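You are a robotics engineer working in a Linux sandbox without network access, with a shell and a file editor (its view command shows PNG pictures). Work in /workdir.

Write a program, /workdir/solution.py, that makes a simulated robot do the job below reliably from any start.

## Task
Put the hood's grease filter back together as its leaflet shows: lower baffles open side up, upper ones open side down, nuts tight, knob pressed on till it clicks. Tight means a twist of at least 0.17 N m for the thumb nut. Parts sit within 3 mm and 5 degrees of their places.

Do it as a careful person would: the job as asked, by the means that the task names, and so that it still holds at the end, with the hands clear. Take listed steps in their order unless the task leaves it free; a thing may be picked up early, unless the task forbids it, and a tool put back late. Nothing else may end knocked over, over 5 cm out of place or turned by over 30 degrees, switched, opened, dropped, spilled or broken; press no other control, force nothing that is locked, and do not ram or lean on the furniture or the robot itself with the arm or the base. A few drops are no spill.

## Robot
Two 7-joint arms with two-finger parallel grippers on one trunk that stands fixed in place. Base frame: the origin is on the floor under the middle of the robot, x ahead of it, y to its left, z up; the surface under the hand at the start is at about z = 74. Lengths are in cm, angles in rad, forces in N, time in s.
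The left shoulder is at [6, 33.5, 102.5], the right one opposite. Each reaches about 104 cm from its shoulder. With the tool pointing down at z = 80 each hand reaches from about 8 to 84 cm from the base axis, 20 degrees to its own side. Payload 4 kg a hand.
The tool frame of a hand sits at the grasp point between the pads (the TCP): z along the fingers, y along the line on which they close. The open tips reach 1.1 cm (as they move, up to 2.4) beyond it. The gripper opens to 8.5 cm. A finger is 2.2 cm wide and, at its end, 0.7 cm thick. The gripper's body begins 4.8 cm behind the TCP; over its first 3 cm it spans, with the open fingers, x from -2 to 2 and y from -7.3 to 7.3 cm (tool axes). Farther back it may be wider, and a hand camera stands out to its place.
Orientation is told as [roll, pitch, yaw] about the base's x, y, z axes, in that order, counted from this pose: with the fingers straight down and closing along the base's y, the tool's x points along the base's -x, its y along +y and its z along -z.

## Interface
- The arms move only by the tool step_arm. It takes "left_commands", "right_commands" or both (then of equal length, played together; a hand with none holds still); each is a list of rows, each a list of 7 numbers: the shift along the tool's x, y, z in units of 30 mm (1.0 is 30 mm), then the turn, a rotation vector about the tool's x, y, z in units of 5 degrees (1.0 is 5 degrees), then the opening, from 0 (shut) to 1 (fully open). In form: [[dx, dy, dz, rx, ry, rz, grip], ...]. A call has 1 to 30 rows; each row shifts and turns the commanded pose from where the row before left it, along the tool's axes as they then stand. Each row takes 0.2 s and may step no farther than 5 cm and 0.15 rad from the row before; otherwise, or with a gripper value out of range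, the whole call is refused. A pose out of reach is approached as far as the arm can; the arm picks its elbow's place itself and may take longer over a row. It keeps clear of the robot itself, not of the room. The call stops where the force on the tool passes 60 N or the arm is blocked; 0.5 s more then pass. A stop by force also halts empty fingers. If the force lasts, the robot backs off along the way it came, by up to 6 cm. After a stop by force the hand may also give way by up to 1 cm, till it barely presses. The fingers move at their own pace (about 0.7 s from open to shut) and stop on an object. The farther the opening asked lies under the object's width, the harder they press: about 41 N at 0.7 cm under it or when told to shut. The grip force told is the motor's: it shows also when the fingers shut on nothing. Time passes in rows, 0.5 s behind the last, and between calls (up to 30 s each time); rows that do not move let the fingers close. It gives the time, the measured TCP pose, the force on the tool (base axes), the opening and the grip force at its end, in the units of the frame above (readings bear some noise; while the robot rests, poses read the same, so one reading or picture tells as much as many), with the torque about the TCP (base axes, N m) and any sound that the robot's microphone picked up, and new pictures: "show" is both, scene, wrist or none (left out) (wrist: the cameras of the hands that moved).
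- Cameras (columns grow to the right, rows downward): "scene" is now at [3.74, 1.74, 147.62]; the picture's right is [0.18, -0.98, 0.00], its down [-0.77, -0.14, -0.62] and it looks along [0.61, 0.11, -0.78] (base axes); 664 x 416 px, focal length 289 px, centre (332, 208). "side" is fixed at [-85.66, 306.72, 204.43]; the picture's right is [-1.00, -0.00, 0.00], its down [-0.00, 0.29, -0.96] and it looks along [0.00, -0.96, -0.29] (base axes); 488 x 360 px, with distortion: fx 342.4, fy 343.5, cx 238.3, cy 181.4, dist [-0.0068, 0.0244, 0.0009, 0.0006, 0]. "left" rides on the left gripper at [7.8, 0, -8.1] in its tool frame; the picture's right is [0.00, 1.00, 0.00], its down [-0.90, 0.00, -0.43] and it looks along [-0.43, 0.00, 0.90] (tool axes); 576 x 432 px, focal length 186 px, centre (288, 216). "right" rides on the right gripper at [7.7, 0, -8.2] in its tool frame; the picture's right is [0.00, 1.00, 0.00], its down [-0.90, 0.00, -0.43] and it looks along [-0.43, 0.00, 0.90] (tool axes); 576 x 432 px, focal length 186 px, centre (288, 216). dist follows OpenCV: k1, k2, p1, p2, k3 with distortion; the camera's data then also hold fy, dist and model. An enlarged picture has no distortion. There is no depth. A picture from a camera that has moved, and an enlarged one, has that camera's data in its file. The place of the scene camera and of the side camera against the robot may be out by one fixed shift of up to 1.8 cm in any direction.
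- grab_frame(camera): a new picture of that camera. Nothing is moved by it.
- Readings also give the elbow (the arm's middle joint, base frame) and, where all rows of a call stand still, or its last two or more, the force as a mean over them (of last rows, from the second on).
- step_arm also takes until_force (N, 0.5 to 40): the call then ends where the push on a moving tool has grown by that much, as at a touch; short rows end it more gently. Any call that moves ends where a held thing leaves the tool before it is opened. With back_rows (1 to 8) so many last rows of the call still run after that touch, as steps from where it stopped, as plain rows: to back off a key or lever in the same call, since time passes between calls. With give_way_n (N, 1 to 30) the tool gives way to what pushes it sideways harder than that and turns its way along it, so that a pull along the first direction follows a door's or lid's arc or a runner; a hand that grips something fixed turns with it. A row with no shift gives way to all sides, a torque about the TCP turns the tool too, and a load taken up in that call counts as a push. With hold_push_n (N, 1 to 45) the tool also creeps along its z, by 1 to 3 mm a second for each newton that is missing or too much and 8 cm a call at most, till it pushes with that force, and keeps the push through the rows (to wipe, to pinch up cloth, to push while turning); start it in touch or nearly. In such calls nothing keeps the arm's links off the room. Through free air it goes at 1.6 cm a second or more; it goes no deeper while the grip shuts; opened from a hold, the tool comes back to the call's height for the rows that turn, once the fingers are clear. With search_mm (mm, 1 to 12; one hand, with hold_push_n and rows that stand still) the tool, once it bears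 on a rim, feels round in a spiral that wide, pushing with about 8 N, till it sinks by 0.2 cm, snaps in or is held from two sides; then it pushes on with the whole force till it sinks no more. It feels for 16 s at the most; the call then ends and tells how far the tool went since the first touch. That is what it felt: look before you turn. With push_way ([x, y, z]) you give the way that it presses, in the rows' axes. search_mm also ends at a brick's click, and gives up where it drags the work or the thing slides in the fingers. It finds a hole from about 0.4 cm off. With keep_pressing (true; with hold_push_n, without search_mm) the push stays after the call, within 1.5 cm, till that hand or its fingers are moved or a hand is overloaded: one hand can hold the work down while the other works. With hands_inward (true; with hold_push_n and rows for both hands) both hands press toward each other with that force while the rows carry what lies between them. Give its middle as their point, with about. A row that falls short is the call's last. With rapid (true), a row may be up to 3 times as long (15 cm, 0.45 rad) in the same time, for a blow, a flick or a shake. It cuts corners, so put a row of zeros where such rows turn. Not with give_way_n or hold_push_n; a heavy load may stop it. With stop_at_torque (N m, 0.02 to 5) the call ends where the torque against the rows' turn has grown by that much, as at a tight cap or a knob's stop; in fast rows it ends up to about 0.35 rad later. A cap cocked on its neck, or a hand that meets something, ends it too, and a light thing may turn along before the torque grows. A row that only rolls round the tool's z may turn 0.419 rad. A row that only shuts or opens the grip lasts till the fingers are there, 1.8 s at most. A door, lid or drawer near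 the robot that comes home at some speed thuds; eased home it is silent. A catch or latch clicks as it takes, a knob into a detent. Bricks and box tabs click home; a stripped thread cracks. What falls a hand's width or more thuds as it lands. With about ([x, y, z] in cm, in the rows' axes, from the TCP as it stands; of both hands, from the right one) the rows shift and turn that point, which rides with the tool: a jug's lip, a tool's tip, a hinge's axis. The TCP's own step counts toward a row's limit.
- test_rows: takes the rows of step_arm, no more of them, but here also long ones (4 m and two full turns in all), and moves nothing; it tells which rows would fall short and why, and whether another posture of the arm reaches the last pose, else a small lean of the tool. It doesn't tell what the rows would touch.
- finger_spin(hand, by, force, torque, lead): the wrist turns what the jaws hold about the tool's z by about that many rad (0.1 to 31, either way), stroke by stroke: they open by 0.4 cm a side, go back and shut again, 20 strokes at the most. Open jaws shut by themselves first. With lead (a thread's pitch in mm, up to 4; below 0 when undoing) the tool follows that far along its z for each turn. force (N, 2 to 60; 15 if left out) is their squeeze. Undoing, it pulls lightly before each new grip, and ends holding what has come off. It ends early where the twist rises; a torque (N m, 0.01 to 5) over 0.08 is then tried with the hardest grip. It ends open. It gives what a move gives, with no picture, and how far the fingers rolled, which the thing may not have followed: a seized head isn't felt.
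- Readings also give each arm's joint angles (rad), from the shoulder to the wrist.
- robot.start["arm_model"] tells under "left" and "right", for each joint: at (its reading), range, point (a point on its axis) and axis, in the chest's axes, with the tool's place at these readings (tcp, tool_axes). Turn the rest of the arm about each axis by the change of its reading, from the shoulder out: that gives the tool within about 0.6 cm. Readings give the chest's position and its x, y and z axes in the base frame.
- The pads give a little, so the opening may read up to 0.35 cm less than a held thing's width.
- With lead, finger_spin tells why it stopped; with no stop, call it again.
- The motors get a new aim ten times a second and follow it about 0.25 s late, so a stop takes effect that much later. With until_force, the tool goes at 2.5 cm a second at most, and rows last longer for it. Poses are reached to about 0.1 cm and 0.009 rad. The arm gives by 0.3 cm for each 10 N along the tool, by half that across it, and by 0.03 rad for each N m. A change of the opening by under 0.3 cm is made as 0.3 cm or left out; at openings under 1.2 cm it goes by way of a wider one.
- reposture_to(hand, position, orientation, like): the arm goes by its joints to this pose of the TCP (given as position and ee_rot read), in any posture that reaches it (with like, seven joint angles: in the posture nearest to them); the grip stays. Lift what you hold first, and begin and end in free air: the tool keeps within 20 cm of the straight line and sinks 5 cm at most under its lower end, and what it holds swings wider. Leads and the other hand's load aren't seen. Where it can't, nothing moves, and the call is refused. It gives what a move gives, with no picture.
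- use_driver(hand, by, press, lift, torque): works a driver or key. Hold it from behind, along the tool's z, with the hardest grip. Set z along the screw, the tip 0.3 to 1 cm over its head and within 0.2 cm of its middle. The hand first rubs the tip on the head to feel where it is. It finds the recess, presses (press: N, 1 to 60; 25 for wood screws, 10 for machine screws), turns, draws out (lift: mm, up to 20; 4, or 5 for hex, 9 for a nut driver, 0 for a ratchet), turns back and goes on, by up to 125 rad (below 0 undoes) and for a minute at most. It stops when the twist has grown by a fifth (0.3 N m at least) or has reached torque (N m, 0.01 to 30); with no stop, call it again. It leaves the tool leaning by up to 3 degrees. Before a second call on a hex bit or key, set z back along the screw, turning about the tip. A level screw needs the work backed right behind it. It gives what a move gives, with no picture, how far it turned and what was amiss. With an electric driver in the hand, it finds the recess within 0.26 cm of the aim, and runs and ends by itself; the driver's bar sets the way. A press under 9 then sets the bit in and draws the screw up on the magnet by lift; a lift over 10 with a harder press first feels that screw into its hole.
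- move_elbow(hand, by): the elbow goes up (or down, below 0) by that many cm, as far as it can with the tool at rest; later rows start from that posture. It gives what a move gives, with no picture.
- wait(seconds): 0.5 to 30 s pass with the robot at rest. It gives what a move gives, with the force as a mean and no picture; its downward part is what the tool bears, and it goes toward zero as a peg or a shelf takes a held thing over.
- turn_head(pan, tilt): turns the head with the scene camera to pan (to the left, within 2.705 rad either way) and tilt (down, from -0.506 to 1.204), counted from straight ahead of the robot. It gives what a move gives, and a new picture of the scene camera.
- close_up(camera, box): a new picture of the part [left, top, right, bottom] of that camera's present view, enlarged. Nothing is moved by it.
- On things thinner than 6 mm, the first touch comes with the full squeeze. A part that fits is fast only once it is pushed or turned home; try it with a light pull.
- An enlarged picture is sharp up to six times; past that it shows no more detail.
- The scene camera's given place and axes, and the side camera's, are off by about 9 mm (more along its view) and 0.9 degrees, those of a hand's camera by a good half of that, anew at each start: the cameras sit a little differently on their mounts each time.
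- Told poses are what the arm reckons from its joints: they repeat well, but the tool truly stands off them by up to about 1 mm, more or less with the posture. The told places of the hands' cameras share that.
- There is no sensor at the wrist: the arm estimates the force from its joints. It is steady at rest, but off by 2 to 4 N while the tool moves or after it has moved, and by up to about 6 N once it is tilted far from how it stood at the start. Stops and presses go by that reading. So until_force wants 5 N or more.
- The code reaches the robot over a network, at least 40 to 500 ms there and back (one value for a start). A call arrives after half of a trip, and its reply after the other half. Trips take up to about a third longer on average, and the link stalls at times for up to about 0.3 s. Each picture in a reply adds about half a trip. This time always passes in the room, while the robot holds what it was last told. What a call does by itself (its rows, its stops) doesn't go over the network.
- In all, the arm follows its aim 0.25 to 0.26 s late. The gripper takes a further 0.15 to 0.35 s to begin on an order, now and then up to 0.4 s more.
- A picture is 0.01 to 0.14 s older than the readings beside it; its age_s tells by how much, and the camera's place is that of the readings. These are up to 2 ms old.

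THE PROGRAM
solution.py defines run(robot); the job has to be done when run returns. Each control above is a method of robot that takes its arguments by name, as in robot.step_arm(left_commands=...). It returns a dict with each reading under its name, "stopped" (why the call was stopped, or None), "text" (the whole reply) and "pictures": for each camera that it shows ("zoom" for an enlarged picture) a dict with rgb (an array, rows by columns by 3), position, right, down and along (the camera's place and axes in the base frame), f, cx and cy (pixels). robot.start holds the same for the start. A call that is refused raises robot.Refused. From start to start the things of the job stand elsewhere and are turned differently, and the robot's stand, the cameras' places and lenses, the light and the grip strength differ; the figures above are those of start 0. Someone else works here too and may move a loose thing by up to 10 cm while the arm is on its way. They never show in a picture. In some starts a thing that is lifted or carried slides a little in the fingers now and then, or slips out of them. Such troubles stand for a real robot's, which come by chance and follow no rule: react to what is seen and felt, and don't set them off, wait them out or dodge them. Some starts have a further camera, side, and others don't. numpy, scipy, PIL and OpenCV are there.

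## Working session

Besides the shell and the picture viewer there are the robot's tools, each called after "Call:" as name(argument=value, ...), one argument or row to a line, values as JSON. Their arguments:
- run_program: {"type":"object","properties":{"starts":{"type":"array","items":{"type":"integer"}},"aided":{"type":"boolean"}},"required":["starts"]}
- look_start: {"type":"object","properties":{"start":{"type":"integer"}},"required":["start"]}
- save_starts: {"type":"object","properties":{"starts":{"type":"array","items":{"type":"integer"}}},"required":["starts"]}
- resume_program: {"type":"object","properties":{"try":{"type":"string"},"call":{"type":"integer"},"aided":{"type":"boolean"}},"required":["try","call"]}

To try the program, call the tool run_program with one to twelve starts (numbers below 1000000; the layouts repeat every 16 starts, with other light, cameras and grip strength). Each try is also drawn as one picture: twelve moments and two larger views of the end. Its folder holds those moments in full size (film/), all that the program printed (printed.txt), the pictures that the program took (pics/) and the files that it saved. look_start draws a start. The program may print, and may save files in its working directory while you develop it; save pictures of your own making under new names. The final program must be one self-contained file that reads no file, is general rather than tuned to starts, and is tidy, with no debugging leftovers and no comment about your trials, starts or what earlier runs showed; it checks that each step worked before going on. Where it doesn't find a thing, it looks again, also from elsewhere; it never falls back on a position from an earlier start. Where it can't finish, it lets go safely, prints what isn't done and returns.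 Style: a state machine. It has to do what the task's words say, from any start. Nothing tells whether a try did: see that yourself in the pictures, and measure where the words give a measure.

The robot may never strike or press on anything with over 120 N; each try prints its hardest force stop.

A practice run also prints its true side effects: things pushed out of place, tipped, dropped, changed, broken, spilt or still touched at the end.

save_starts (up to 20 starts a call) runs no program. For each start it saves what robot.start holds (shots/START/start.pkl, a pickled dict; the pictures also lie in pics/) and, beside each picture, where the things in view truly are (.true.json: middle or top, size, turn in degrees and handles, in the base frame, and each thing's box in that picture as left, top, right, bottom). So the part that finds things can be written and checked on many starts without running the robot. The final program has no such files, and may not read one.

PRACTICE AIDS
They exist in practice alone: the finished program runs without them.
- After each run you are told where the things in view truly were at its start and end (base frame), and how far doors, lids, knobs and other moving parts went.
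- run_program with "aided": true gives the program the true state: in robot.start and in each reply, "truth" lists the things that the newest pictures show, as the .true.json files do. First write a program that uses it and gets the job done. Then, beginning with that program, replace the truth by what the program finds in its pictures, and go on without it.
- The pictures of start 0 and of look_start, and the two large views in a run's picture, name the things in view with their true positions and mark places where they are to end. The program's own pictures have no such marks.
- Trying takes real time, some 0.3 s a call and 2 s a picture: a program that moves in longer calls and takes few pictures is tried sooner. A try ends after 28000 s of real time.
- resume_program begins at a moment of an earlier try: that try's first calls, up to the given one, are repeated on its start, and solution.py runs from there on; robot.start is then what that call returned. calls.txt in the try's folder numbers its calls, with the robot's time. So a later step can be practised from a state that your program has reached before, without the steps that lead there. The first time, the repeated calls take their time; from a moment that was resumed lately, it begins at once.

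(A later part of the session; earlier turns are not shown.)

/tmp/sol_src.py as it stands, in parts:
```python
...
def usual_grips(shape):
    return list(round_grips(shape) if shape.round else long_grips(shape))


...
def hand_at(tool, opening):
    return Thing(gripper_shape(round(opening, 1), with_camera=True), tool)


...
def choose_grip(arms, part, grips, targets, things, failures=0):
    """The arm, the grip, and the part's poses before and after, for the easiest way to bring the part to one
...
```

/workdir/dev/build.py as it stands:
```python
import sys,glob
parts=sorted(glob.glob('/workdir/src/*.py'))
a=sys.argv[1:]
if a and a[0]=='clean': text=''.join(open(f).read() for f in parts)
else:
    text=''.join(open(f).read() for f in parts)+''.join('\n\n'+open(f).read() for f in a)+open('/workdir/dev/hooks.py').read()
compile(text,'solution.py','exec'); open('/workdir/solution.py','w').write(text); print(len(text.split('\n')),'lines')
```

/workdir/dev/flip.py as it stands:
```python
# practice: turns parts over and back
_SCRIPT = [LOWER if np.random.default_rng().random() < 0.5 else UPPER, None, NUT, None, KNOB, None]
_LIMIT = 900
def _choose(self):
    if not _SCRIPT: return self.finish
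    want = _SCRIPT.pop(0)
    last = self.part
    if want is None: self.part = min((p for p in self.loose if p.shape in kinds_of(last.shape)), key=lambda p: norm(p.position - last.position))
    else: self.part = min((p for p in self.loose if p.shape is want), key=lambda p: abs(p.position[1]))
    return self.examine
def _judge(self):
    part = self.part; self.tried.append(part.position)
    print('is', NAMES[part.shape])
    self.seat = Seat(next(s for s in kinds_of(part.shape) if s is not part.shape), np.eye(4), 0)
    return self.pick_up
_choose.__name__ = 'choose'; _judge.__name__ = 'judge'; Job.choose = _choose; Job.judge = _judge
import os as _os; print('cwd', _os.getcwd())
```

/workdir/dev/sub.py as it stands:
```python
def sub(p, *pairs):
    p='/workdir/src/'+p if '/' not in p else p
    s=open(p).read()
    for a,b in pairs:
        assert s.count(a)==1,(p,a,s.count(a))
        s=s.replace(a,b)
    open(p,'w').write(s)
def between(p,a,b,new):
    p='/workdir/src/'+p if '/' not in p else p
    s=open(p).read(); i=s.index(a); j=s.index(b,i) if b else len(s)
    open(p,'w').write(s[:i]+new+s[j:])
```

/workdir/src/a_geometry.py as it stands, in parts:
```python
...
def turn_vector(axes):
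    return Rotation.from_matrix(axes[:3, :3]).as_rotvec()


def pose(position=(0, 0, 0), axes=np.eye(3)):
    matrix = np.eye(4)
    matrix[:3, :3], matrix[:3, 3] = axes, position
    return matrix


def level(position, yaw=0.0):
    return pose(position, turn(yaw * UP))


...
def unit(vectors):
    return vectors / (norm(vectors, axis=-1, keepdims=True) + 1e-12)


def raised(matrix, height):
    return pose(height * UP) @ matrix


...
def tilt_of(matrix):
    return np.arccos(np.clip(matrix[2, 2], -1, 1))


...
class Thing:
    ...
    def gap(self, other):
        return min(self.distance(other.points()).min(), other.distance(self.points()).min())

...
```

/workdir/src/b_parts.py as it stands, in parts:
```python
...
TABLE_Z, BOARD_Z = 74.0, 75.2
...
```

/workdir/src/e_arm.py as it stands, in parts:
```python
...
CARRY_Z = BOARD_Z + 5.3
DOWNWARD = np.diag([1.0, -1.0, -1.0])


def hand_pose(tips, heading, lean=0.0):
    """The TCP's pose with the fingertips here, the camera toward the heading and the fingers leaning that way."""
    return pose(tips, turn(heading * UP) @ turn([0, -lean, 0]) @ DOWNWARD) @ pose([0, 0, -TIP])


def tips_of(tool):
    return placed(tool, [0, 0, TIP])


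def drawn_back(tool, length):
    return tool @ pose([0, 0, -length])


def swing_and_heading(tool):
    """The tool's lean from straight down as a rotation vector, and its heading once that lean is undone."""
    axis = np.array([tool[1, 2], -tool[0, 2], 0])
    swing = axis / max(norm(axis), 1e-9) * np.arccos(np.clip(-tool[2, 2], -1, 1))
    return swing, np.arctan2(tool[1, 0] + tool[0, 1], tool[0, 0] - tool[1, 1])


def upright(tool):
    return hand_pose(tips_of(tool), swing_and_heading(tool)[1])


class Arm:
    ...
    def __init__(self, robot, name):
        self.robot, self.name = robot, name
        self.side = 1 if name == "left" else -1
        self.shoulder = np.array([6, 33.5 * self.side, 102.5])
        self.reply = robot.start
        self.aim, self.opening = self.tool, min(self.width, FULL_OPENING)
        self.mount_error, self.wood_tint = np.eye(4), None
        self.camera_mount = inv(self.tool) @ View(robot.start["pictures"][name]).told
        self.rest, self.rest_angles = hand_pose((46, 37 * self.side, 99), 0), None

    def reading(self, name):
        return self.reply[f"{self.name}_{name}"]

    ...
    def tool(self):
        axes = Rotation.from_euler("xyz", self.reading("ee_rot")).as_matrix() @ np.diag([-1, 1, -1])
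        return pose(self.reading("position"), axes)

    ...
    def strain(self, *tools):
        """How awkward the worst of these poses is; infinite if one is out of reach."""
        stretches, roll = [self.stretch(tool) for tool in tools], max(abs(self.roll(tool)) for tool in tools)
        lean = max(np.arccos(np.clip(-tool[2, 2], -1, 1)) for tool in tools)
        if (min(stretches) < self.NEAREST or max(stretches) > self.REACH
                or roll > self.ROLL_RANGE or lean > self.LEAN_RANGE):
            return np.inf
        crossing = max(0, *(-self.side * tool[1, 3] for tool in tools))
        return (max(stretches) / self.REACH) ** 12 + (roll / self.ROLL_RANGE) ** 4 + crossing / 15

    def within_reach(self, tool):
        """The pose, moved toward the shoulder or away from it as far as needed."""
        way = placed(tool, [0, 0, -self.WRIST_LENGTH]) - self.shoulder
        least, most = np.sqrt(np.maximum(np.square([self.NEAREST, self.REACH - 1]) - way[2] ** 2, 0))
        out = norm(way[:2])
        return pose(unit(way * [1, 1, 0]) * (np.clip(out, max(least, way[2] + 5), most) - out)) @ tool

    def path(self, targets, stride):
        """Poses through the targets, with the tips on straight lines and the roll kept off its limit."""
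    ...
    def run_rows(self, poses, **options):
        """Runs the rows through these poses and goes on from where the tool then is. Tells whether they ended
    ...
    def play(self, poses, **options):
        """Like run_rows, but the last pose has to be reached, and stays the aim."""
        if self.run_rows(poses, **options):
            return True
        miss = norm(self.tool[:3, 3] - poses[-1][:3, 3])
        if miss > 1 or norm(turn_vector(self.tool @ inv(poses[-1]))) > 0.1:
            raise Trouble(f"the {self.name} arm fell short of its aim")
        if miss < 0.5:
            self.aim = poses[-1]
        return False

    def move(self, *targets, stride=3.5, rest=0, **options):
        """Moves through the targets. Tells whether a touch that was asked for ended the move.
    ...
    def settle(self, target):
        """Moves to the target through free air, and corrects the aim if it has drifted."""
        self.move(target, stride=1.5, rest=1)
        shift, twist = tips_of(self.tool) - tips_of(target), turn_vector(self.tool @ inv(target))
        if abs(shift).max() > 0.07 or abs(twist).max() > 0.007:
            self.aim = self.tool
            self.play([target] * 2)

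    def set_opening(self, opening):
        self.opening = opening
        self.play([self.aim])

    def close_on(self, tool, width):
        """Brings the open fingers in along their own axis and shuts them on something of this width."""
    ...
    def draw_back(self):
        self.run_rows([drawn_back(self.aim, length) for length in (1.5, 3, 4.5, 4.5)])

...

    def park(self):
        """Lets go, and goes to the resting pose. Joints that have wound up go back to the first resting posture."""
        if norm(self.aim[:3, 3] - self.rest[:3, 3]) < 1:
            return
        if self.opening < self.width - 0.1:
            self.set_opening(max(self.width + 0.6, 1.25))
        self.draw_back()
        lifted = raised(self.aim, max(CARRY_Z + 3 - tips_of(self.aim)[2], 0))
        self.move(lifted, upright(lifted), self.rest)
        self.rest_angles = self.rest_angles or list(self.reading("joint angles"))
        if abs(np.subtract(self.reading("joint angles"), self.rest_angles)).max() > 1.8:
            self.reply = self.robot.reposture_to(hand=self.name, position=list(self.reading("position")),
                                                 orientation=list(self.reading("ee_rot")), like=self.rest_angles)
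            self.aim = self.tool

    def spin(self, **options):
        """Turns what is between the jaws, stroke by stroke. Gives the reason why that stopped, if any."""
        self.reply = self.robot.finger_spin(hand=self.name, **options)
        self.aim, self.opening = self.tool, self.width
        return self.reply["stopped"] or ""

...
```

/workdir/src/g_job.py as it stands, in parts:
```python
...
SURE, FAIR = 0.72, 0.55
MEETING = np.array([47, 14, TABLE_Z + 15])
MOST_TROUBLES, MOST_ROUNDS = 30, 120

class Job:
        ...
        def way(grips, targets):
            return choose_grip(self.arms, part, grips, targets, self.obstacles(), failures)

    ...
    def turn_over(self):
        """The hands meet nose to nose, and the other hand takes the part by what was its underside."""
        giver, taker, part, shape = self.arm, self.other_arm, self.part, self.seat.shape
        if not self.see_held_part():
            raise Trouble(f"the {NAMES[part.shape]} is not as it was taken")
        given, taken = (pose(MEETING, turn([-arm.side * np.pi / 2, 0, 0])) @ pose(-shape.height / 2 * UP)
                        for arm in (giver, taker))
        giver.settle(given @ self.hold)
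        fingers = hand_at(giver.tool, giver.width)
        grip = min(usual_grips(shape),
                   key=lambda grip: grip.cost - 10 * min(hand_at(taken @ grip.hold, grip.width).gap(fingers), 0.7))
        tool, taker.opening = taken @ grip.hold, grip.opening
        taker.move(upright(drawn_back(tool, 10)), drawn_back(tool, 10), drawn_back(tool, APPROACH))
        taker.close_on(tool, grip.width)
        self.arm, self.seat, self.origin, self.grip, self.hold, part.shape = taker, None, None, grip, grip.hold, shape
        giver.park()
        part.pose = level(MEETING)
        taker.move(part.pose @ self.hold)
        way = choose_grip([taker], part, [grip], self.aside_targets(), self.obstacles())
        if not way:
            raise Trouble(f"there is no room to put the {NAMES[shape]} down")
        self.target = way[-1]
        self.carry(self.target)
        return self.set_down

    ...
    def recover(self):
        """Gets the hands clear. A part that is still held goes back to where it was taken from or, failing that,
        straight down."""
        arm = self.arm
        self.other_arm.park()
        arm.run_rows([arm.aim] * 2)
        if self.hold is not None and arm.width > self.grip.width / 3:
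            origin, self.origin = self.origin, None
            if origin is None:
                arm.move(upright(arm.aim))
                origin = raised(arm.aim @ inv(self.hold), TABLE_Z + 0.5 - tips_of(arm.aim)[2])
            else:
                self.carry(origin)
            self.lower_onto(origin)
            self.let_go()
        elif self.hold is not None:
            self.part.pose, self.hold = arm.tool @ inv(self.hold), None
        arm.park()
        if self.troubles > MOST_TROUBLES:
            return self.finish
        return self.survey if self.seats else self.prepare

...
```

```bash
cd /workdir; sed -n 85,132p runs/017_start2/trace.txt | cut -c1-300
```

```text
state judge
is upper baffle
state pick_up
grip upper baffle right 0 3.0 0.0 [47. 14. 89.] 0.0
  [60] t=128.2 r step_a n=7  p=[68.72, -10.97, 82.67] r=[0.003, 0.201, 3.138] F=[-0.8, 2.1, 0.3] w=4.32 g=0.1 ey=-17.29 J=[0.5, 0.9, 0.3, 1.2, -0.2, 0.9, -0.3] 
    fit#37 v17 UPPER q=0.94 at [70.079, -11.075, 75.272, -0.001, 0.0, -0.004] d=[-0.019, 0.024, 0.013, 0.0, 0.0, 0.0]
  [62] t=129.8 r step_a n=3  p=[69.21, -10.96, 80.01] r=[0.003, 0.201, 3.138] F=[-0.4, -0.1, 1.7] w=4.32 g=0.1 ey=-16.79 J=[0.5, 1.0, 0.3, 1.2, -0.2, 0.8, -0.2] 
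  [63] t=130.8 r step_a n=2  p=[69.22, -11.04, 79.94] r=[-0.002, 0.199, -3.14] F=[-0.3, 1.3, -0.8] w=4.32 g=0.1 ey=-16.99 J=[0.5, 1.0, 0.3, 1.2, -0.2, 0.8, -0.2] 
  [64] t=132.0 r step_a n=3 {'until_force': 9} p=[69.58, -11.04, 78.13] r=[-0.002, 0.199, -3.14] F=[-0.7, 2.2, 0.1] w=4.32 g=0.1 ey=-16.9 J=[0.5, 1.0, 0.3, 1.2, -0.2, 0.8, -0.2] 
  [65] t=133.7 r step_a n=1  p=[69.58, -11.04, 78.17] r=[-0.002, 0.199, -3.14] F=[-0.8, 1.8, 0.1] w=3.0 g=27.0 ey=-16.9 J=[0.5, 1.0, 0.3, 1.2, -0.2, 0.8, -0.2] 
  [66] t=135.4 r step_a n=5  p=[69.63, -11.07, 83.42] r=[-0.002, 0.199, -3.14] F=[0.5, 2.0, 0.0] w=3.0 g=26.8 ey=-17.61 J=[0.5, 0.9, 0.3, 1.1, -0.2, 0.9, -0.2] 
  [67] t=139.4 r step_a n=17  p=[46.48, 13.87, 93.95] r=[-0.002, 0.199, -3.14] F=[0.8, 0.7, 0.8] w=3.0 g=26.9 ey=-7.39 J=[1.1, 0.7, 0.4, 1.2, -0.1, 1.1, -0.8] 
state turn_over
    fit#38 v18 UPPER q=0.99 at [47.016, 13.844, 91.054, 0.002, 0.005, 0.003] d=[0.062, -0.032, 0.026, 0.0, 0.004, 0.001]
  [69] t=140.9 r step_a n=3  p=[46.4, 13.18, 93.36] r=[-0.323, 0.206, 3.074] F=[-1.5, -0.3, -1.0] w=3.0 g=27.2 ey=-14.2 J=[1.0, 0.6, 0.2, 1.5, -0.3, 0.7, -0.6] 
  [70] t=142.4 r step_a n=4  p=[46.39, 12.29, 92.22] r=[-0.752, 0.169, 2.979] F=[-1.1, -1.0, -0.9] w=3.0 g=26.3 ey=-28.51 J=[0.2, 0.6, -0.6, 1.9, -0.8, 0.1, 0.1] 
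  [71] t=144.7 r step_a n=4  p=[46.38, 11.82, 90.61] r=[-1.166, 0.089, 2.934] F=[-1.5, -0.9, -2.1] w=3.0 g=27.4 ey=-45.51 J=[-0.3, 1.4, -1.3, 2.1, -0.4, -0.4, 0.3] 
  [72] t=148.3 r move_e n=0 {'by': 15} p=[46.34, 11.86, 90.59] r=[-1.164, 0.089, 2.934] F=[-2.9, -1.0, -1.9] w=3.0 g=27.0 ey=-36.1 J=[-0.1, 1.0, -0.8, 2.1, 0.7, -0.5, -1.1] 
  [73] t=150.7 r step_a n=5  p=[46.36, 11.62, 89.04] r=[-1.576, -0.002, 2.945] F=[-4.5, -4.5, -2.7] w=3.0 g=26.3 ey=-42.01 J=[-0.2, 1.4, -0.8, 2.0, 1.1, -0.8, -1.1] 
  [74] t=152.8 r move_e n=0 {'by': 15} p=[46.38, 11.65, 89.08] r=[-1.576, 0.0, 2.943] F=[-3.1, -4.1, -2.7] w=3.0 g=26.8 ey=-24.4 J=[0.2, 1.2, -0.2, 2.0, 1.0, -1.4, -1.4] right hand out of reach, approached as far as the arm can: row 1
  [75] t=153.7 r step_a n=2  p=[46.45, 11.69, 89.03] r=[-1.576, -0.002, 2.936] F=[-1.9, -2.2, -2.9] w=3.0 g=26.9 ey=-24.4 J=[0.2, 1.2, -0.2, 2.0, 1.0, -1.4, -1.4] 
  [76] t=156.8 l step_a n=7  p=[39.5, 23.27, 91.34] r=[0.111, -0.003, -2.641] F=[0.7, -0.4, 1.4] w=4.32 g=0.0 ey=29.8 J=[0.4, 0.2, 0.2, 2.1, -0.2, 0.8, -0.5] 
  [77] t=158.2 l step_a n=3  p=[39.16, 23.91, 91.19] r=[0.449, -0.001, -2.646] F=[-0.6, 0.9, 1.1] w=4.32 g=0.0 ey=34.5 J=[-0.1, 0.2, -0.0, 2.3, -0.8, 0.6, 0.2] 
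  [78] t=159.8 l step_a n=4  p=[38.72, 24.59, 90.44] r=[0.895, -0.007, -2.641] F=[-0.4, 0.9, -0.1] w=4.32 g=0.2 ey=47.42 J=[-0.8, 0.5, -0.4, 2.5, -1.3, 0.8, 1.2] 
  [79] t=161.3 l move_e n=0 {'by': 15} p=[38.76, 24.64, 90.41] r=[0.895, -0.009, -2.639] F=[-0.6, 1.4, 0.1] w=4.32 g=0.1 ey=43.31 J=[-0.6, 0.4, -0.0, 2.5, -1.3, 0.9, 1.3] left hand out of reach, approached as far as the arm can: row 1
  [80] t=162.4 l step_a n=3  p=[38.57, 25.0, 89.72] r=[1.234, -0.002, -2.644] F=[-0.8, 1.2, -0.2] w=4.32 g=0.0 ey=55.51 J=[-0.8, 0.8, -0.0, 2.5, -1.4, 1.2, 1.7] 
  [81] t=164.0 l step_a n=5  p=[41.09, 20.24, 88.95] r=[1.571, -0.007, -2.644] F=[-0.9, 0.7, 0.1] w=4.32 g=0.0 ey=61.72 J=[-0.8, 1.2, -0.2, 2.4, -1.5, 1.3, 2.0] 
  [82] t=165.1 l move_e n=0 {'by': 15} p=[41.11, 20.22, 88.86] r=[1.567, -0.007, -2.642] F=[-0.8, 0.9, 1.0] w=4.32 g=0.0 ey=59.0 J=[-0.7, 1.2, -0.1, 2.4, -1.5, 1.4, 2.0] left hand out of reach, approached as far as the arm can: row 1
  [83] t=166.3 l step_a n=3  p=[42.43, 17.85, 88.99] r=[1.567, -0.007, -2.642] F=[0.0, 1.6, -0.3] w=4.32 g=0.0 ey=57.1 J=[-0.6, 1.2, -0.1, 2.4, -1.6, 1.4, 2.1] 
  [84] t=167.1 l move_e n=0 {'by': 15} p=[42.43, 17.86, 88.98] r=[1.567, -0.007, -2.642] F=[-0.1, 1.5, -0.2] w=4.32 g=0.0 ey=57.1 J=[-0.6, 1.2, -0.1, 2.4, -1.6, 1.4, 2.1] left hand out of reach, approached as far as the arm can: row 1
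  [85] t=168.1 l step_a n=2  p=[42.5, 17.99, 88.94] r=[1.569, 0.002, -2.643] F=[-0.4, 1.1, -0.2] w=4.32 g=0.1 ey=57.1 J=[-0.6, 1.2, -0.1, 2.4, -1.6, 1.4, 2.1] 
  [86] t=169.5 l step_a n=4 {'until_force': 9} p=[43.33, 16.41, 88.96] r=[1.571, 0.002, -2.644] F=[-0.6, 0.6, -0.3] w=4.32 g=0.0 ey=55.8 J=[-0.6, 1.2, -0.2, 2.4, -1.6, 1.4, 2.1] 
  [87] t=170.9 l move_e n=0 {'by': 15} p=[43.33, 16.44, 88.95] r=[1.571, 0.002, -2.643] F=[0.1, 0.9, 0.0] w=4.32 g=0.1 ey=55.31 J=[-0.6, 1.2, -0.2, 2.4, -1.6, 1.4, 2.1] left hand out of reach, approached as far as the arm can: row 1
  [88] t=172.6 l step_a n=1  p=[43.31, 16.44, 89.05] r=[1.574, 0.001, -2.642] F=[-0.3, 1.4, 2.9] w=3.0 g=26.4 ey=55.31 J=[-0.6, 1.2, -0.2, 2.4, -1.6, 1.4, 2.1] 
  [89] t=174.0 r step_a n=1  p=[46.47, 11.66, 89.02] r=[-1.573, 0.002, 2.934] F=[-3.4, -4.4, -1.9] w=3.6 g=0.0 ey=-24.4 J=[0.2, 1.2, -0.2, 2.0, 1.0, -1.4, -1.4] 
  [90] t=175.4 r step_a n=4  p=[45.58, 7.29, 89.02] r=[-1.573, 0.002, 2.934] F=[-3.2, -1.9, -0.5] w=3.6 g=0.1 ey=-27.6 J=[0.2, 1.2, -0.2, 2.1, 1.1, -1.5, -1.4] 
  [91] t=176.8 r step_a n=4  p=[45.53, 7.45, 89.83] r=[-1.237, -0.002, 2.934] F=[-3.1, -1.5, -1.1] w=3.6 g=0.0 ey=-25.7 J=[0.3, 0.8, -0.1, 2.2, 1.1, -1.1, -1.7] 
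  [92] t=178.0 r step_a n=3  p=[45.7, 7.77, 90.56] r=[-0.897, -0.005, 2.939] F=[-2.7, -2.2, -0.5] w=3.6 g=0.0 ey=-25.78 J=[0.3, 0.6, -0.2, 2.0, 1.4, -0.6, -2.2] 
  [93] t=180.0 r step_a n=3  p=[45.83, 8.4, 91.06] r=[-0.562, -0.004, 2.937] F=[-2.5, -0.4, 1.0] w=3.6 g=0.1 ey=-14.01 J=[1.0, 0.6, 0.6, 1.8, 2.0, -0.8, -3.1] 
  [94] t=181.6 r step_a n=4  p=[45.84, 8.62, 91.21] r=[-0.436, 0.0, 2.937] F=[-1.8, -0.5, -0.2] w=3.6 g=0.1 ey=2.98 J=[1.4, 1.0, 1.5, 1.7, 1.7, -1.5, -3.1] right hand out of reach, approached as far as the arm can: row 2 (row 2: joint 7 at its end (1 is at the shoulder); short by 0.2 cm and 0.105 ra
Trouble: the right arm fell short of its aim
state recover
  [95] t=183.0 r step_a n=4  p=[45.47, 6.74, 95.24] r=[-0.438, -0.002, 2.937] F=[-1.3, -0.4, 0.4] w=3.6 g=0.1 ey=2.89 J=[1.4, 1.0, 1.7, 1.7, 1.7, -1.6, -3.1] 
  [96] t=184.0 r step_a n=4  p=[45.47, 6.75, 95.24] r=[-0.438, -0.002, 2.937] F=[-1.3, -0.1, -0.4] w=3.6 g=0.1 ey=4.72 J=[1.4, 1.1, 1.8, 1.7, 1.6, -1.8, -3.1] right hand out of reach, approached as far as the arm can: row 2 (row 2: joint 7 at its end (1 is at the shoulder); short by 0.3 cm and 0.105
Trouble: the right arm fell short of its aim
state recover
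  [97] t=185.3 r step_a n=4  p=[45.1, 5.01, 99.4] r=[-0.438, -0.002, 2.937] F=[0.0, 0.5, -0.4] w=3.6 g=0.0 ey=3.21 J=[1.4, 1.1, 1.8, 1.7, 1.7, -1.8, -3.1] 
  [98] t=186.4 r step_a n=4  p=[45.05, 4.94, 99.3] r=[-0.429, 0.002, 2.937] F=[-3.2, -0.1, 0.7] w=3.6 g=0.1 ey=4.61 J=[1.4, 1.1, 1.9, 1.7, 1.6, -1.9, -3.1] right hand out of reach, approached as far as the arm can: row 2 (row 2: joint 7 at its end (1 is at the shoulder); short by 0.3 cm and 0.105 ra
```

```bash
cd /workdir; for n in 1 9; do echo == $n; grep -n "^state\|Trouble\|^grip\|CRASH\|^is " runs/017_start$n/trace.txt | grep -v "state choose\|state judge\|state examine" | cut -c1-160; done; grep -h KNOB_PIN runs/017*/trace.txt | cut -c1-100
```

```text
== 1
1:state prepare
65:state survey
100:is lower baffle
101:state pick_up
102:grip lower baffle left 0 3.0 0.0 [47. 14. 89.] 0.0
109:Trouble: stopped in row 5 (left hand): the held thing left the tool; the commanded pose is now the measured one
110:state recover
115:state survey
154:is lower baffle
155:state pick_up
156:grip lower baffle left 0 3.0 0.0 [47. 14. 89.] 0.0
165:state turn_over
180:Trouble: the right arm fell short of its aim
181:state recover
202:state survey
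239:is thumb nut
240:state pick_up
241:grip thumb nut left 0.0 2.47 0.0 [47. 14. 89.] 0.0
251:state turn_over
269:Trouble: the fingers hold 0.0 cm, not 1.4 cm
270:state recover
287:state survey
324:is thumb nut
325:state pick_up
326:grip thumb nut left 0.0 2.47 0.0 [47. 14. 89.] 0.0
337:state turn_over
353:Trouble: stopped in row 1 (right hand): the held thing left the tool; the commanded pose is now the measured one
354:state recover
356:Trouble: stopped in row 2 (right hand): the held thing left the tool; the commanded pose is now the measured one
357:state recover
374:state survey
414:is knob
415:state pick_up
416:grip knob left 0.0 2.3 0.0 [47. 14. 89.] 0.0
426:state turn_over
455:state set_down
469:is upturned knob
470:state pick_up
471:grip upturned knob left 0.0 1.58 0.0 [47. 14. 89.] 0.0
481:state turn_over
511:state set_down
518:state finish
== 9
1:state prepare
46:state survey
83:is upper baffle
84:state pick_up
85:grip upper baffle right 0.2 3.0 0.0 [47. 14. 89.] 0.0
95:state turn_over
128:state set_down
141:is lower baffle
142:state pick_up
143:grip lower baffle left 0 3.0 0.0 [47. 14. 89.] 0.0
153:state turn_over
165:Trouble: the right arm fell short of its aim
166:state recover
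186:state survey
223:is thumb nut
224:state pick_up
225:grip thumb nut left 0.0 2.47 0.0 [47. 14. 89.] 0.0
236:state turn_over
266:state set_down
280:is upturned thumb nut
281:state pick_up
282:grip upturned thumb nut left 0.0 1.41 0.0 [47. 14. 89.] 0.0
293:state turn_over
321:state set_down
336:is knob
337:state pick_up
338:grip knob left 0.0 2.3 0.0 [47. 14. 89.] 0.0
349:state turn_over
378:state set_down
392:is upturned knob
393:state pick_up
394:grip upturned knob left 0.0 1.58 0.0 [47. 14. 89.] 0.0
406:state turn_over
435:state set_down
441:state finish
    fit#29 v9 KNOB_PIN q=0.64 at [69.812, -10.517, 77.399, 0.001, -0.004, 0.014] d=[-0.015, 0.001, -
    fit#30 v10 KNOB_PIN q=0.42 at [69.466, 12.603, 77.418, 0.001, -0.004, 0.014] d=[-0.031, -0.076, 
    fit#10 v9 KNOB_PIN q=0.63 at [70.6, -5.188, 77.406, 0.001, -0.002, -0.004] d=[0.028, 0.01, -0.0,
    fit#11 v10 KNOB_PIN q=0.42 at [70.566, 18.082, 77.418, 0.001, -0.002, -0.004] d=[-0.099, 0.08, -
    fit#10 v9 KNOB_PIN q=0.65 at [70.535, -4.958, 77.421, 0.002, 0.002, -0.001] d=[0.01, -0.007, -0.
    fit#11 v10 KNOB_PIN q=0.47 at [70.448, 18.182, 77.462, 0.002, 0.002, -0.001] d=[-0.101, -0.067, 
    fit#10 v9 KNOB_PIN q=0.67 at [75.39, -5.098, 77.401, 0.0, 0.0, -0.001] d=[-0.037, 0.025, -0.003,
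    fit#11 v10 KNOB_PIN q=0.31 at [75.495, 18.122, 77.413, 0.0, 0.0, -0.001] d=[0.039, 0.046, 0.003,
```

```bash
cd /workdir; sed -n 165,182p runs/017_start1/trace.txt | cut -c1-260; echo; sed -n 251,272p runs/017_start1/trace.txt | cut -c1-260; echo;  sed -n 337,360p runs/017_start1/trace.txt | cut -c1-260
```

```text
state turn_over
    fit#78 v26 LOWER q=0.85 at [47.089, 14.024, 90.889, -0.003, 0.007, 0.006] d=[0.059, 0.047, -0.13, -0.001, 0.008, 0.0]
  [95] t=206.0 l step_a n=3  p=[46.53, 14.63, 93.3] r=[0.323, 0.213, -3.063] F=[-0.4, -1.0, -0.9] w=3.0 g=28.5 ey=31.49 J=[0.2, 0.3, -0.1, 2.0, -0.4, 0.6, -0.0] 
  [96] t=207.5 l step_a n=4  p=[46.48, 15.51, 92.15] r=[0.747, 0.167, -2.978] F=[-1.0, -0.4, -0.9] w=3.0 g=28.2 ey=45.5 J=[-0.6, 0.5, -0.7, 2.2, -0.9, 0.5, 0.7] 
  [97] t=209.1 l move_e n=0 {'by': 15} p=[46.48, 15.5, 92.12] r=[0.745, 0.167, -2.978] F=[-0.1, -0.7, -0.1] w=3.0 g=28.4 ey=40.0 J=[-0.4, 0.4, -0.4, 2.2, -1.1, 0.6, 0.9] left hand out of reach, approached as far as the arm can: row 1
  [98] t=210.5 l step_a n=4  p=[46.46, 16.13, 90.73] r=[1.163, 0.094, -2.922] F=[-0.8, -0.9, -2.2] w=3.0 g=29.0 ey=51.4 J=[-0.6, 0.8, -0.5, 2.2, -1.3, 0.9, 1.4] 
  [99] t=212.1 l move_e n=0 {'by': 15} p=[46.47, 16.12, 90.7] r=[1.159, 0.092, -2.924] F=[-1.1, -0.6, -2.5] w=3.0 g=28.7 ey=43.57 J=[-0.4, 0.7, -0.1, 2.2, -1.4, 1.1, 1.4] left hand out of reach, approached as far as the arm can: row 1
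  [100] t=213.8 l step_a n=5  p=[46.52, 16.4, 89.07] r=[1.573, 0.005, -2.93] F=[-0.1, -0.4, -4.0] w=3.0 g=28.9 ey=52.01 J=[-0.5, 1.1, -0.2, 2.1, -1.3, 1.4, 1.6] 
  [101] t=214.7 l move_e n=0 {'by': 15} p=[46.52, 16.41, 89.07] r=[1.571, 0.005, -2.93] F=[-0.2, -0.4, -4.0] w=3.0 g=29.3 ey=52.01 J=[-0.5, 1.1, -0.2, 2.1, -1.3, 1.4, 1.6] left hand out of reach, approached as far as the arm can: row 1
  [102] t=215.7 l step_a n=2  p=[46.4, 16.39, 89.06] r=[1.569, -0.003, -2.931] F=[-0.7, -1.4, -3.6] w=3.0 g=28.5 ey=51.91 J=[-0.5, 1.1, -0.2, 2.1, -1.3, 1.4, 1.6] 
  [103] t=219.4 r step_a n=13  p=[39.5, 4.95, 91.46] r=[-0.002, 0.002, 2.646] F=[-0.2, -0.4, 0.5] w=4.33 g=0.1 ey=-13.6 J=[1.0, 0.6, 0.3, 1.5, -0.2, 1.1, -1.2] 
  [104] t=220.9 r step_a n=4  p=[39.11, 4.11, 91.28] r=[-0.45, -0.002, 2.642] F=[0.1, 1.0, -0.8] w=4.33 g=0.1 ey=-22.81 J=[0.8, 0.4, 0.0, 2.0, -0.4, 0.4, -0.9] 
  [105] t=222.6 r step_a n=3  p=[38.84, 3.49, 90.85] r=[-0.787, 0.003, 2.644] F=[0.3, 1.4, 1.3] w=4.33 g=0.1 ey=-35.2 J=[-0.1, 0.6, -1.0, 2.3, -0.5, -0.4, -0.6] 
  [106] t=225.5 r move_e n=0 {'by': 15} p=[38.78, 3.46, 90.72] r=[-0.787, 0.0, 2.644] F=[0.5, 0.7, 1.0] w=4.33 g=0.1 ey=-28.73 J=[0.3, 0.4, -0.5, 2.3, 0.3, -0.3, -1.5] right hand out of reach, approached as far as the arm can: row 1
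  [107] t=227.2 r step_a n=4  p=[38.62, 3.17, 90.25] r=[-1.049, 0.0, 2.646] F=[1.3, 1.4, 0.2] w=4.33 g=0.1 ey=-33.41 J=[0.0, 0.8, -0.8, 2.5, 0.1, -0.9, -1.0] right hand out of reach, approached as far as the arm can: row 3 (row 3: joint 4 at its end (1 is at t
Trouble: the right arm fell short of its aim
state recover
  [108] t=228.1 r step_a n=4  p=[38.54, 3.04, 90.36] r=[-1.047, 0.0, 2.646] F=[0.9, 1.4, 0.7] w=4.33 g=0.0 ey=-35.82 J=[-0.1, 0.8, -0.9, 2.5, 0.0, -0.9, -0.8] right hand out of reach, approached as far as the arm can: row 1 (row 1: joint 4 at its end (1 is at 

state turn_over
    fit#103 v35 NUT q=0.90 at [46.99, 14.072, 90.916, 0.007, -0.001, -0.002] d=[0.004, 0.015, -0.034, 0.001, 0.001, -0.0]
  [154] t=325.9 l step_a n=3  p=[46.97, 14.72, 93.06] r=[0.33, 0.002, -3.137] F=[-0.3, -1.1, -1.0] w=2.45 g=28.8 ey=24.12 J=[0.6, 0.4, 0.5, 1.8, -0.6, 1.0, 0.3] 
  [155] t=327.4 l step_a n=4  p=[46.94, 15.49, 91.89] r=[0.783, 0.004, 3.14] F=[-1.1, -1.0, -1.1] w=2.45 g=28.9 ey=30.59 J=[0.1, 0.6, 0.3, 1.9, -1.1, 1.2, 0.9] 
  [156] t=328.6 l step_a n=3  p=[47.01, 15.88, 90.65] r=[1.121, -0.005, -3.136] F=[-2.1, -1.7, -2.2] w=2.45 g=29.1 ey=36.1 J=[-0.1, 0.8, 0.3, 2.0, -1.2, 1.4, 1.2] 
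  [157] t=330.3 l step_a n=5  p=[46.98, 16.16, 88.95] r=[1.573, -0.004, -3.134] F=[-1.3, -1.2, -2.9] w=2.45 g=28.3 ey=44.09 J=[-0.3, 1.1, 0.1, 1.8, -1.3, 1.7, 1.4] 
  [158] t=331.3 l step_a n=2  p=[47.02, 16.03, 89.05] r=[1.57, 0.005, 3.138] F=[-1.1, -2.2, -4.4] w=2.45 g=28.8 ey=43.99 J=[-0.3, 1.1, 0.1, 1.8, -1.3, 1.7, 1.4] 
  [159] t=334.8 r step_a n=13  p=[47.04, 3.5, 91.34] r=[-0.112, -0.002, -3.136] F=[-1.5, 0.5, -0.5] w=2.73 g=0.1 ey=-21.99 J=[0.5, 0.7, -0.4, 1.4, 0.2, 1.0, -0.8] 
  [160] t=336.0 r step_a n=3  p=[46.97, 2.75, 91.18] r=[-0.447, 0.003, -3.135] F=[0.8, 0.7, 0.4] w=2.73 g=0.0 ey=-30.72 J=[0.1, 0.6, -0.6, 1.7, -0.1, 0.7, -0.5] 
  [161] t=337.2 r step_a n=3  p=[46.91, 2.08, 90.73] r=[-0.781, -0.002, -3.135] F=[0.6, 2.0, 1.5] w=2.73 g=0.0 ey=-42.19 J=[-0.3, 0.8, -0.9, 1.8, -0.2, 0.4, -0.2] 
  [162] t=339.9 r move_e n=0 {'by': 15} p=[46.99, 2.0, 90.64] r=[-0.782, -0.003, -3.137] F=[1.5, 2.2, 1.8] w=2.73 g=0.0 ey=-31.79 J=[0.1, 0.6, -0.3, 1.9, -1.0, 0.6, 0.5] right hand out of reach, approached as far as the arm can: row 1
  [163] t=341.4 r step_a n=4  p=[47.02, 1.5, 89.77] r=[-1.232, -0.004, -3.136] F=[0.6, 2.4, 2.7] w=2.73 g=0.0 ey=-45.3 J=[-0.3, 1.0, -0.7, 2.0, -1.3, 0.7, 1.2] 
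  [164] t=343.3 r move_e n=0 {'by': 15} p=[46.97, 1.52, 89.74] r=[-1.232, -0.004, -3.136] F=[1.0, 1.9, 2.9] w=2.73 g=0.0 ey=-33.31 J=[0.0, 0.9, -0.2, 2.0, -1.5, 1.1, 1.2] right hand out of reach, approached as far as the arm can: row 1
  [165] t=344.9 r step_a n=5  p=[46.98, 6.9, 88.96] r=[-1.569, -0.002, -3.138] F=[0.4, 0.5, 4.0] w=2.73 g=0.1 ey=-33.61 J=[0.0, 1.2, -0.3, 1.9, -1.7, 1.3, 1.5] 
  [166] t=346.2 r step_a n=3  p=[46.96, 9.58, 88.89] r=[-1.569, -0.002, -3.14] F=[0.6, 0.1, 3.9] w=2.73 g=0.1 ey=-31.8 J=[0.0, 1.2, -0.3, 1.9, -1.7, 1.3, 1.5] 
  [167] t=347.2 r step_a n=2  p=[46.98, 9.47, 88.98] r=[-1.567, -0.002, -3.14] F=[0.5, 0.8, 3.3] w=2.73 g=0.0 ey=-31.91 J=[0.0, 1.2, -0.3, 1.9, -1.7, 1.3, 1.5] 
  [168] t=348.6 r step_a n=4 {'until_force': 9} p=[46.99, 11.3, 89.03] r=[-1.569, -0.002, -3.14] F=[1.7, -0.3, 3.5] w=2.73 g=0.0 ey=-30.59 J=[0.1, 1.2, -0.3, 1.8, -1.7, 1.2, 1.5] 
  [169] t=350.1 r step_a n=1  p=[47.03, 11.15, 88.99] r=[-1.567, -0.003, -3.14] F=[1.0, -1.3, 3.3] w=0.0 g=21.1 ey=-30.72 J=[0.1, 1.2, -0.3, 1.8, -1.7, 1.2, 1.5] 
Trouble: the fingers hold 0.0 cm, not 1.4 cm
state recover
  [170] t=351.5 r step_a n=4  p=[46.94, 6.74, 89.03] r=[-1.567, -0.001, -3.14] F=[2.1, 3.0, 1.3] w=0.0 g=21.1 ey=-33.8 J=[-0.0, 1.2, -0.3, 1.9, -1.7, 1.3, 1.5] 
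  [171] t=352.9 r step_a n=4  p=[46.97, 6.92, 89.8] r=[-1.236, 0.001, -3.142] F=[0.2, 1.6, 1.9] w=0.0 g=21.0 ey=-30.39 J=[0.1, 0.9, -0.2, 1.9, -1.6, 1.0, 1.2] 

state turn_over
    fit#128 v44 NUT q=0.92 at [46.88, 14.084, 90.889, -0.002, 0.001, -0.0] d=[-0.06, 0.019, 0.029, 0.0, 0.001, -0.0]
  [213] t=449.0 l step_a n=3  p=[46.98, 14.73, 93.08] r=[0.337, -0.002, -3.142] F=[0.6, -0.6, -0.1] w=2.4 g=28.6 ey=21.0 J=[0.7, 0.5, 0.7, 1.8, -0.7, 1.1, 0.4] 
  [214] t=450.4 l step_a n=4  p=[47.0, 15.58, 91.8] r=[0.787, 0.0, -3.14] F=[-1.7, -2.5, -1.6] w=2.4 g=28.8 ey=27.02 J=[0.3, 0.6, 0.6, 2.0, -1.1, 1.3, 0.9] 
  [215] t=451.6 l step_a n=3  p=[46.97, 15.9, 90.69] r=[1.12, 0.002, 3.14] F=[-0.6, -2.0, -3.2] w=2.4 g=29.1 ey=32.61 J=[0.0, 0.8, 0.4, 2.0, -1.3, 1.5, 1.2] 
  [216] t=453.3 l step_a n=5  p=[46.96, 16.09, 88.96] r=[1.573, 0.002, -3.142] F=[-1.5, -1.7, -4.2] w=2.4 g=28.7 ey=41.31 J=[-0.2, 1.1, 0.2, 1.8, -1.3, 1.8, 1.5] 
  [217] t=454.5 l step_a n=2  p=[47.01, 16.0, 88.96] r=[1.571, 0.002, -3.142] F=[-1.6, -1.0, -4.4] w=2.4 g=29.0 ey=42.09 J=[-0.2, 1.1, 0.2, 1.8, -1.3, 1.7, 1.5] 
  [218] t=457.8 r step_a n=13  p=[46.81, 3.51, 91.44] r=[-0.108, 0.0, 3.138] F=[-0.2, -0.2, -0.6] w=2.73 g=0.0 ey=-10.8 J=[1.0, 0.7, 0.6, 1.4, -0.5, 1.1, -0.3] 
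  [219] t=459.2 r step_a n=3  p=[46.95, 2.63, 91.2] r=[-0.445, 0.002, -3.136] F=[0.3, 1.1, 0.1] w=2.73 g=0.1 ey=-17.88 J=[0.8, 0.6, 0.4, 1.7, -0.8, 0.9, 0.1] 
  [220] t=460.4 r step_a n=3  p=[46.93, 2.0, 90.73] r=[-0.78, 0.0, -3.137] F=[1.2, 1.4, 0.5] w=2.73 g=0.0 ey=-23.61 J=[0.4, 0.6, 0.2, 1.9, -1.3, 0.9, 0.7] 
  [221] t=461.8 r step_a n=4  p=[46.93, 1.41, 89.82] r=[-1.234, -0.003, -3.14] F=[1.1, 2.1, 2.7] w=2.73 g=0.1 ey=-28.91 J=[0.1, 0.9, 0.0, 2.0, -1.6, 1.2, 1.2] 
  [222] t=463.5 r step_a n=5  p=[46.89, 6.8, 88.95] r=[-1.569, 0.0, 3.142] F=[0.7, 1.6, 3.5] w=2.73 g=0.0 ey=-28.91 J=[0.1, 1.1, -0.1, 1.9, -1.7, 1.4, 1.5] 
  [223] t=464.7 r step_a n=3  p=[46.86, 9.54, 88.98] r=[-1.569, 0.0, -3.14] F=[1.7, 1.4, 2.9] w=2.73 g=0.0 ey=-27.2 J=[0.2, 1.2, -0.2, 1.9, -1.8, 1.4, 1.5] 
  [224] t=465.8 r step_a n=2  p=[47.08, 9.5, 88.98] r=[-1.569, 0.002, -3.14] F=[0.6, 2.0, 2.7] w=2.73 g=0.1 ey=-27.2 J=[0.2, 1.2, -0.2, 1.9, -1.8, 1.4, 1.5] 
  [225] t=467.2 r step_a n=4 {'until_force': 9} p=[47.07, 11.28, 88.94] r=[-1.569, 0.0, -3.14] F=[0.6, 1.0, 2.6] w=2.73 g=0.1 ey=-26.11 J=[0.2, 1.2, -0.2, 1.8, -1.8, 1.4, 1.5] 
  [226] t=468.5 r step_a n=1  p=[47.15, 11.11, 88.9] r=[-1.569, 0.0, 3.141] F=[1.2, -0.6, 2.8] w=0.0 g=19.0 ey=-26.19 J=[0.2, 1.2, -0.2, 1.8, -1.8, 1.4, 1.5] stopped in row 1 (right hand): the held thing left the tool; the commanded pose is now the measured on
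Trouble: stopped in row 1 (right hand): the held thing left the tool; the commanded pose is now the measured one
state recover
  [227] t=469.3 r step_a n=4  p=[47.11, 9.51, 88.96] r=[-1.569, 0.002, -3.141] F=[0.6, 2.6, 2.5] w=0.0 g=21.3 ey=-27.3 J=[0.2, 1.2, -0.2, 1.9, -1.8, 1.4, 1.5] stopped in row 2 (right hand): the held thing left the tool; the commanded pose is now the measured o
Trouble: stopped in row 2 (right hand): the held thing left the tool; the commanded pose is now the measured one
state recover
  [228] t=470.8 r step_a n=4  p=[47.13, 5.0, 88.96] r=[-1.569, 0.0, -3.141] F=[0.2, 3.4, 2.4] w=0.0 g=22.1 ey=-30.31 J=[0.1, 1.1, -0.1, 1.9, -1.7, 1.4, 1.5] 
  [229] t=472.2 r step_a n=4  p=[47.11, 5.2, 89.76] r=[-1.236, 0.0, -3.14] F=[1.5, 2.0, 1.4] w=0.0 g=21.5 ey=-27.2 J=[0.2, 0.9, -0.0, 2.0, -1.7, 1.2, 1.2] 
  [230] t=473.4 r step_a n=3  p=[47.15, 5.5, 90.46] r=[-0.899, 0.004, -3.142] F=[0.1, 1.9, 0.1] w=0.0 g=20.9 ey=-23.72 J=[0.4, 0.7, 0.1, 1.9, -1.4, 0.9, 0.8] 
```

```bash
cd /workdir; cat dev/sub.py; cd dev; cat > e1.py <<'EOF'
from sub import *
sub('e_arm', '''def upright(tool):
    return hand_pose(tips_of(tool), swing_and_heading(tool)[1])
''', '''def lean_of(tool):
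    return np.pi - tilt_of(tool)
''')
sub('e_arm', '''        self.rest, self.rest_angles = hand_pose((46, 37 * self.side, 99), 0), None
''', '''        self.rest, self.rest_angles = hand_pose((46, 37 * self.side, 99), 0), None
        self.stuck = False
''')
sub('e_arm', '''        lean = max(np.arccos(np.clip(-tool[2, 2], -1, 1)) for tool in tools)
        if (min(stretches) < self.NEAREST or max(stretches) > self.REACH
                or roll > self.ROLL_RANGE or lean > self.LEAN_RANGE):
''', '''        if (min(stretches) < self.NEAREST or max(stretches) > self.REACH
                or roll > self.ROLL_RANGE or max(map(lean_of, tools)) > self.LEAN_RANGE):
''')
sub('e_arm', '''    swing = axis / max(norm(axis), 1e-9) * np.arccos(np.clip(-tool[2, 2], -1, 1))
    return swing, np.arctan2(tool[1, 0] + tool[0, 1], tool[0, 0] - tool[1, 1])
''', '''    return unit(axis) * lean_of(tool), np.arctan2(tool[1, 0] + tool[0, 1], tool[0, 0] - tool[1, 1])
''')
sub('e_arm', '''        if miss > 1 or norm(turn_vector(self.tool @ inv(poses[-1]))) > 0.1:
            raise''', '''        if miss > 1 or norm(turn_vector(self.tool @ inv(poses[-1]))) > 0.1:
            self.stuck = True
            raise''')
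between('e_arm', '    def park(self):', '    def spin(self', '''    def reposture(self, tool, angles):
        """Goes to a pose in free air by the joints, in the posture nearest to these angles."""
        orientation = Rotation.from_matrix(tool[:3, :3] @ TOLD_AXES).as_euler("xyz")
        self.reply = self.robot.reposture_to(hand=self.name, position=tool[:3, 3].tolist(),
                                             orientation=orientation.tolist(), like=list(angles))
        self.aim, self.stuck = self.tool, False

    def straighten(self):
        """Brings the hand upright over everything on the bench, by the joints if it is stuck or leans far."""
        by_joints = self.rest_angles and (self.stuck or lean_of(self.aim) > self.LEAN_RANGE)
        rise = max(CARRY_Z + (11 if by_joints else 3) - tips_of(self.aim)[2], 0)
        self.run_rows(self.path([raised(self.aim, rise)], 3.5))
        if by_joints:
            self.reposture(self.within_reach(hand_pose(tips_of(self.aim), 0)), self.rest_angles)
        else:
            self.move(hand_pose(tips_of(self.aim), swing_and_heading(self.aim)[1]))

    def park(self):
        """Lets go, and goes to the resting pose. Joints that have wound up go back to the first resting posture."""
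        if norm(self.aim[:3, 3] - self.rest[:3, 3]) < 1:
            return
        if self.opening < self.width - 0.1:
            self.set_opening(max(self.width + 0.6, 1.25))
        self.draw_back()
        self.straighten()
        self.move(self.rest)
        self.rest_angles = self.rest_angles or self.reading("joint angles")
        if abs(np.subtract(self.reading("joint angles"), self.rest_angles)).max() > 1.8:
            self.reposture(self.rest, self.rest_angles)

''')
sub('e_arm', '''as_matrix() @ np.diag([-1, 1, -1])''', '''as_matrix() @ TOLD_AXES''')
sub('e_arm', '''DOWNWARD = np.diag([1.0, -1.0, -1.0])
''', '''DOWNWARD, TOLD_AXES = np.diag([1.0, -1.0, -1.0]), np.diag([-1.0, 1.0, -1.0])
''')
sub('g_job', '''MEETING = np.array([47, 14, TABLE_Z + 15])
''', '''# Where the hands meet to turn a part over, and about the joint angles that keep the elbows high there.
MEETING, MEETING_ANGLES = np.array([50, 10, TABLE_Z + 17]), (0, 1.1, 0, 1.9, -1.5, 1.4, 1.5)
''')
between('g_job', '        giver.settle(given @ self.hold)', '        way = choose_grip([taker]', '''        giver.reposture(given @ self.hold, MEETING_ANGLES)
        giver.settle(given @ self.hold)
        fingers = hand_at(giver.tool, giver.width)
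        grips = (grip for grip in usual_grips(shape) if lean_of(grip.hold) < 0.3)
        grip = min(grips, key=lambda way: way.cost - 10 * min(hand_at(taken @ way.hold, way.width).gap(fingers), 0.7))
        tool = taken @ grip.hold
        taker.set_opening(grip.opening)
        taker.reposture(drawn_back(tool, 10), MEETING_ANGLES)
        taker.close_on(tool, grip.width)
        self.arm, self.seat, self.origin, self.grip, self.hold, part.shape = taker, None, None, grip, grip.hold, shape
        giver.set_opening(giver.width + 1)
        giver.move(drawn_back(giver.aim, 10))
        giver.park()
        taker.straighten()
        part.pose = level(MEETING)
''')
sub('g_job', '''                arm.move(upright(arm.aim))
''', '''                arm.straighten()
''')
EOF
python3 e1.py; cd ..; grep -n "upright(" src/*.py
```

```text
def sub(p, *pairs):
    p='/workdir/src/'+p if '/' not in p else p
    s=open(p).read()
    for a,b in pairs:
        assert s.count(a)==1,(p,a,s.count(a))
        s=s.replace(a,b)
    open(p,'w').write(s)
def between(p,a,b,new):
    p='/workdir/src/'+p if '/' not in p else p
    s=open(p).read(); i=s.index(a); j=s.index(b,i) if b else len(s)
    open(p,'w').write(s[:i]+new+s[j:])
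src/e_arm.py:30:def upright(tool):
src/e_arm.py:195:        self.move(lifted, upright(lifted), self.rest)
src/g_job.py:440:        taker.move(upright(drawn_back(tool, 10)), drawn_back(tool, 10), drawn_back(tool, APPROACH))
src/g_job.py:595:                arm.move(upright(arm.aim))Traceback (most recent call last):
  File "/workdir/dev/e1.py", line 2, in <module>
    sub('e_arm', '''def upright(tool):
    ~~~^^^^^^^^^^^^^^^^^^^^^^^^^^^^^^^
        return hand_pose(tips_of(tool), swing_and_heading(tool)[1])
        ^^^^^^^^^^^^^^^^^^^^^^^^^^^^^^^^^^^^^^^^^^^^^^^^^^^^^^^^^^^
    ''', '''def lean_of(tool):
    ^^^^^^^^^^^^^^^^^^^^^^^^^^
        return np.pi - tilt_of(tool)
        ^^^^^^^^^^^^^^^^^^^^^^^^^^^^
    ''')
    ^^^^
  File "/workdir/dev/sub.py", line 3, in sub
    s=open(p).read()
      ~~~~^^^
FileNotFoundError: [Errno 2] No such file or directory: '/workdir/src/e_arm'
```

```bash
cd /workdir/dev; cat > sub.py <<'EOF'
def _p(p): return p if '/' in p else '/workdir/src/' + (p if p.endswith('.py') else p + '.py')
def sub(p, a, b):
    p=_p(p); s=open(p).read()
    assert s.count(a)==1,(p,a,s.count(a))
    open(p,'w').write(s.replace(a,b))
def between(p,a,b,new):
    p=_p(p); s=open(p).read(); i=s.index(a); j=s.index(b,i) if b else len(s)
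    open(p,'w').write(s[:i]+new+s[j:])
EOF
python3 - <<'EOF'
s=open('e1.py').read()
s=s.replace("(11 if by_joints else 3)","(7 if by_joints else 3)")
s=s.replace("hand_pose(tips_of(self.aim), 0)), self.rest_angles)","hand_pose(tips_of(drawn_back(self.aim, 8)), 0)), self.rest_angles)")
s=s.replace("""        giver.set_opening(giver.width + 1)
        giver.move(drawn_back(giver.aim, 10))
""","")
open('e1.py','w').write(s)
EOF
python3 e1.py; cd ..; grep -n "upright(" src/*.py; python3 dev/build.py dev/flip.py
```

```text
1879 lines
```

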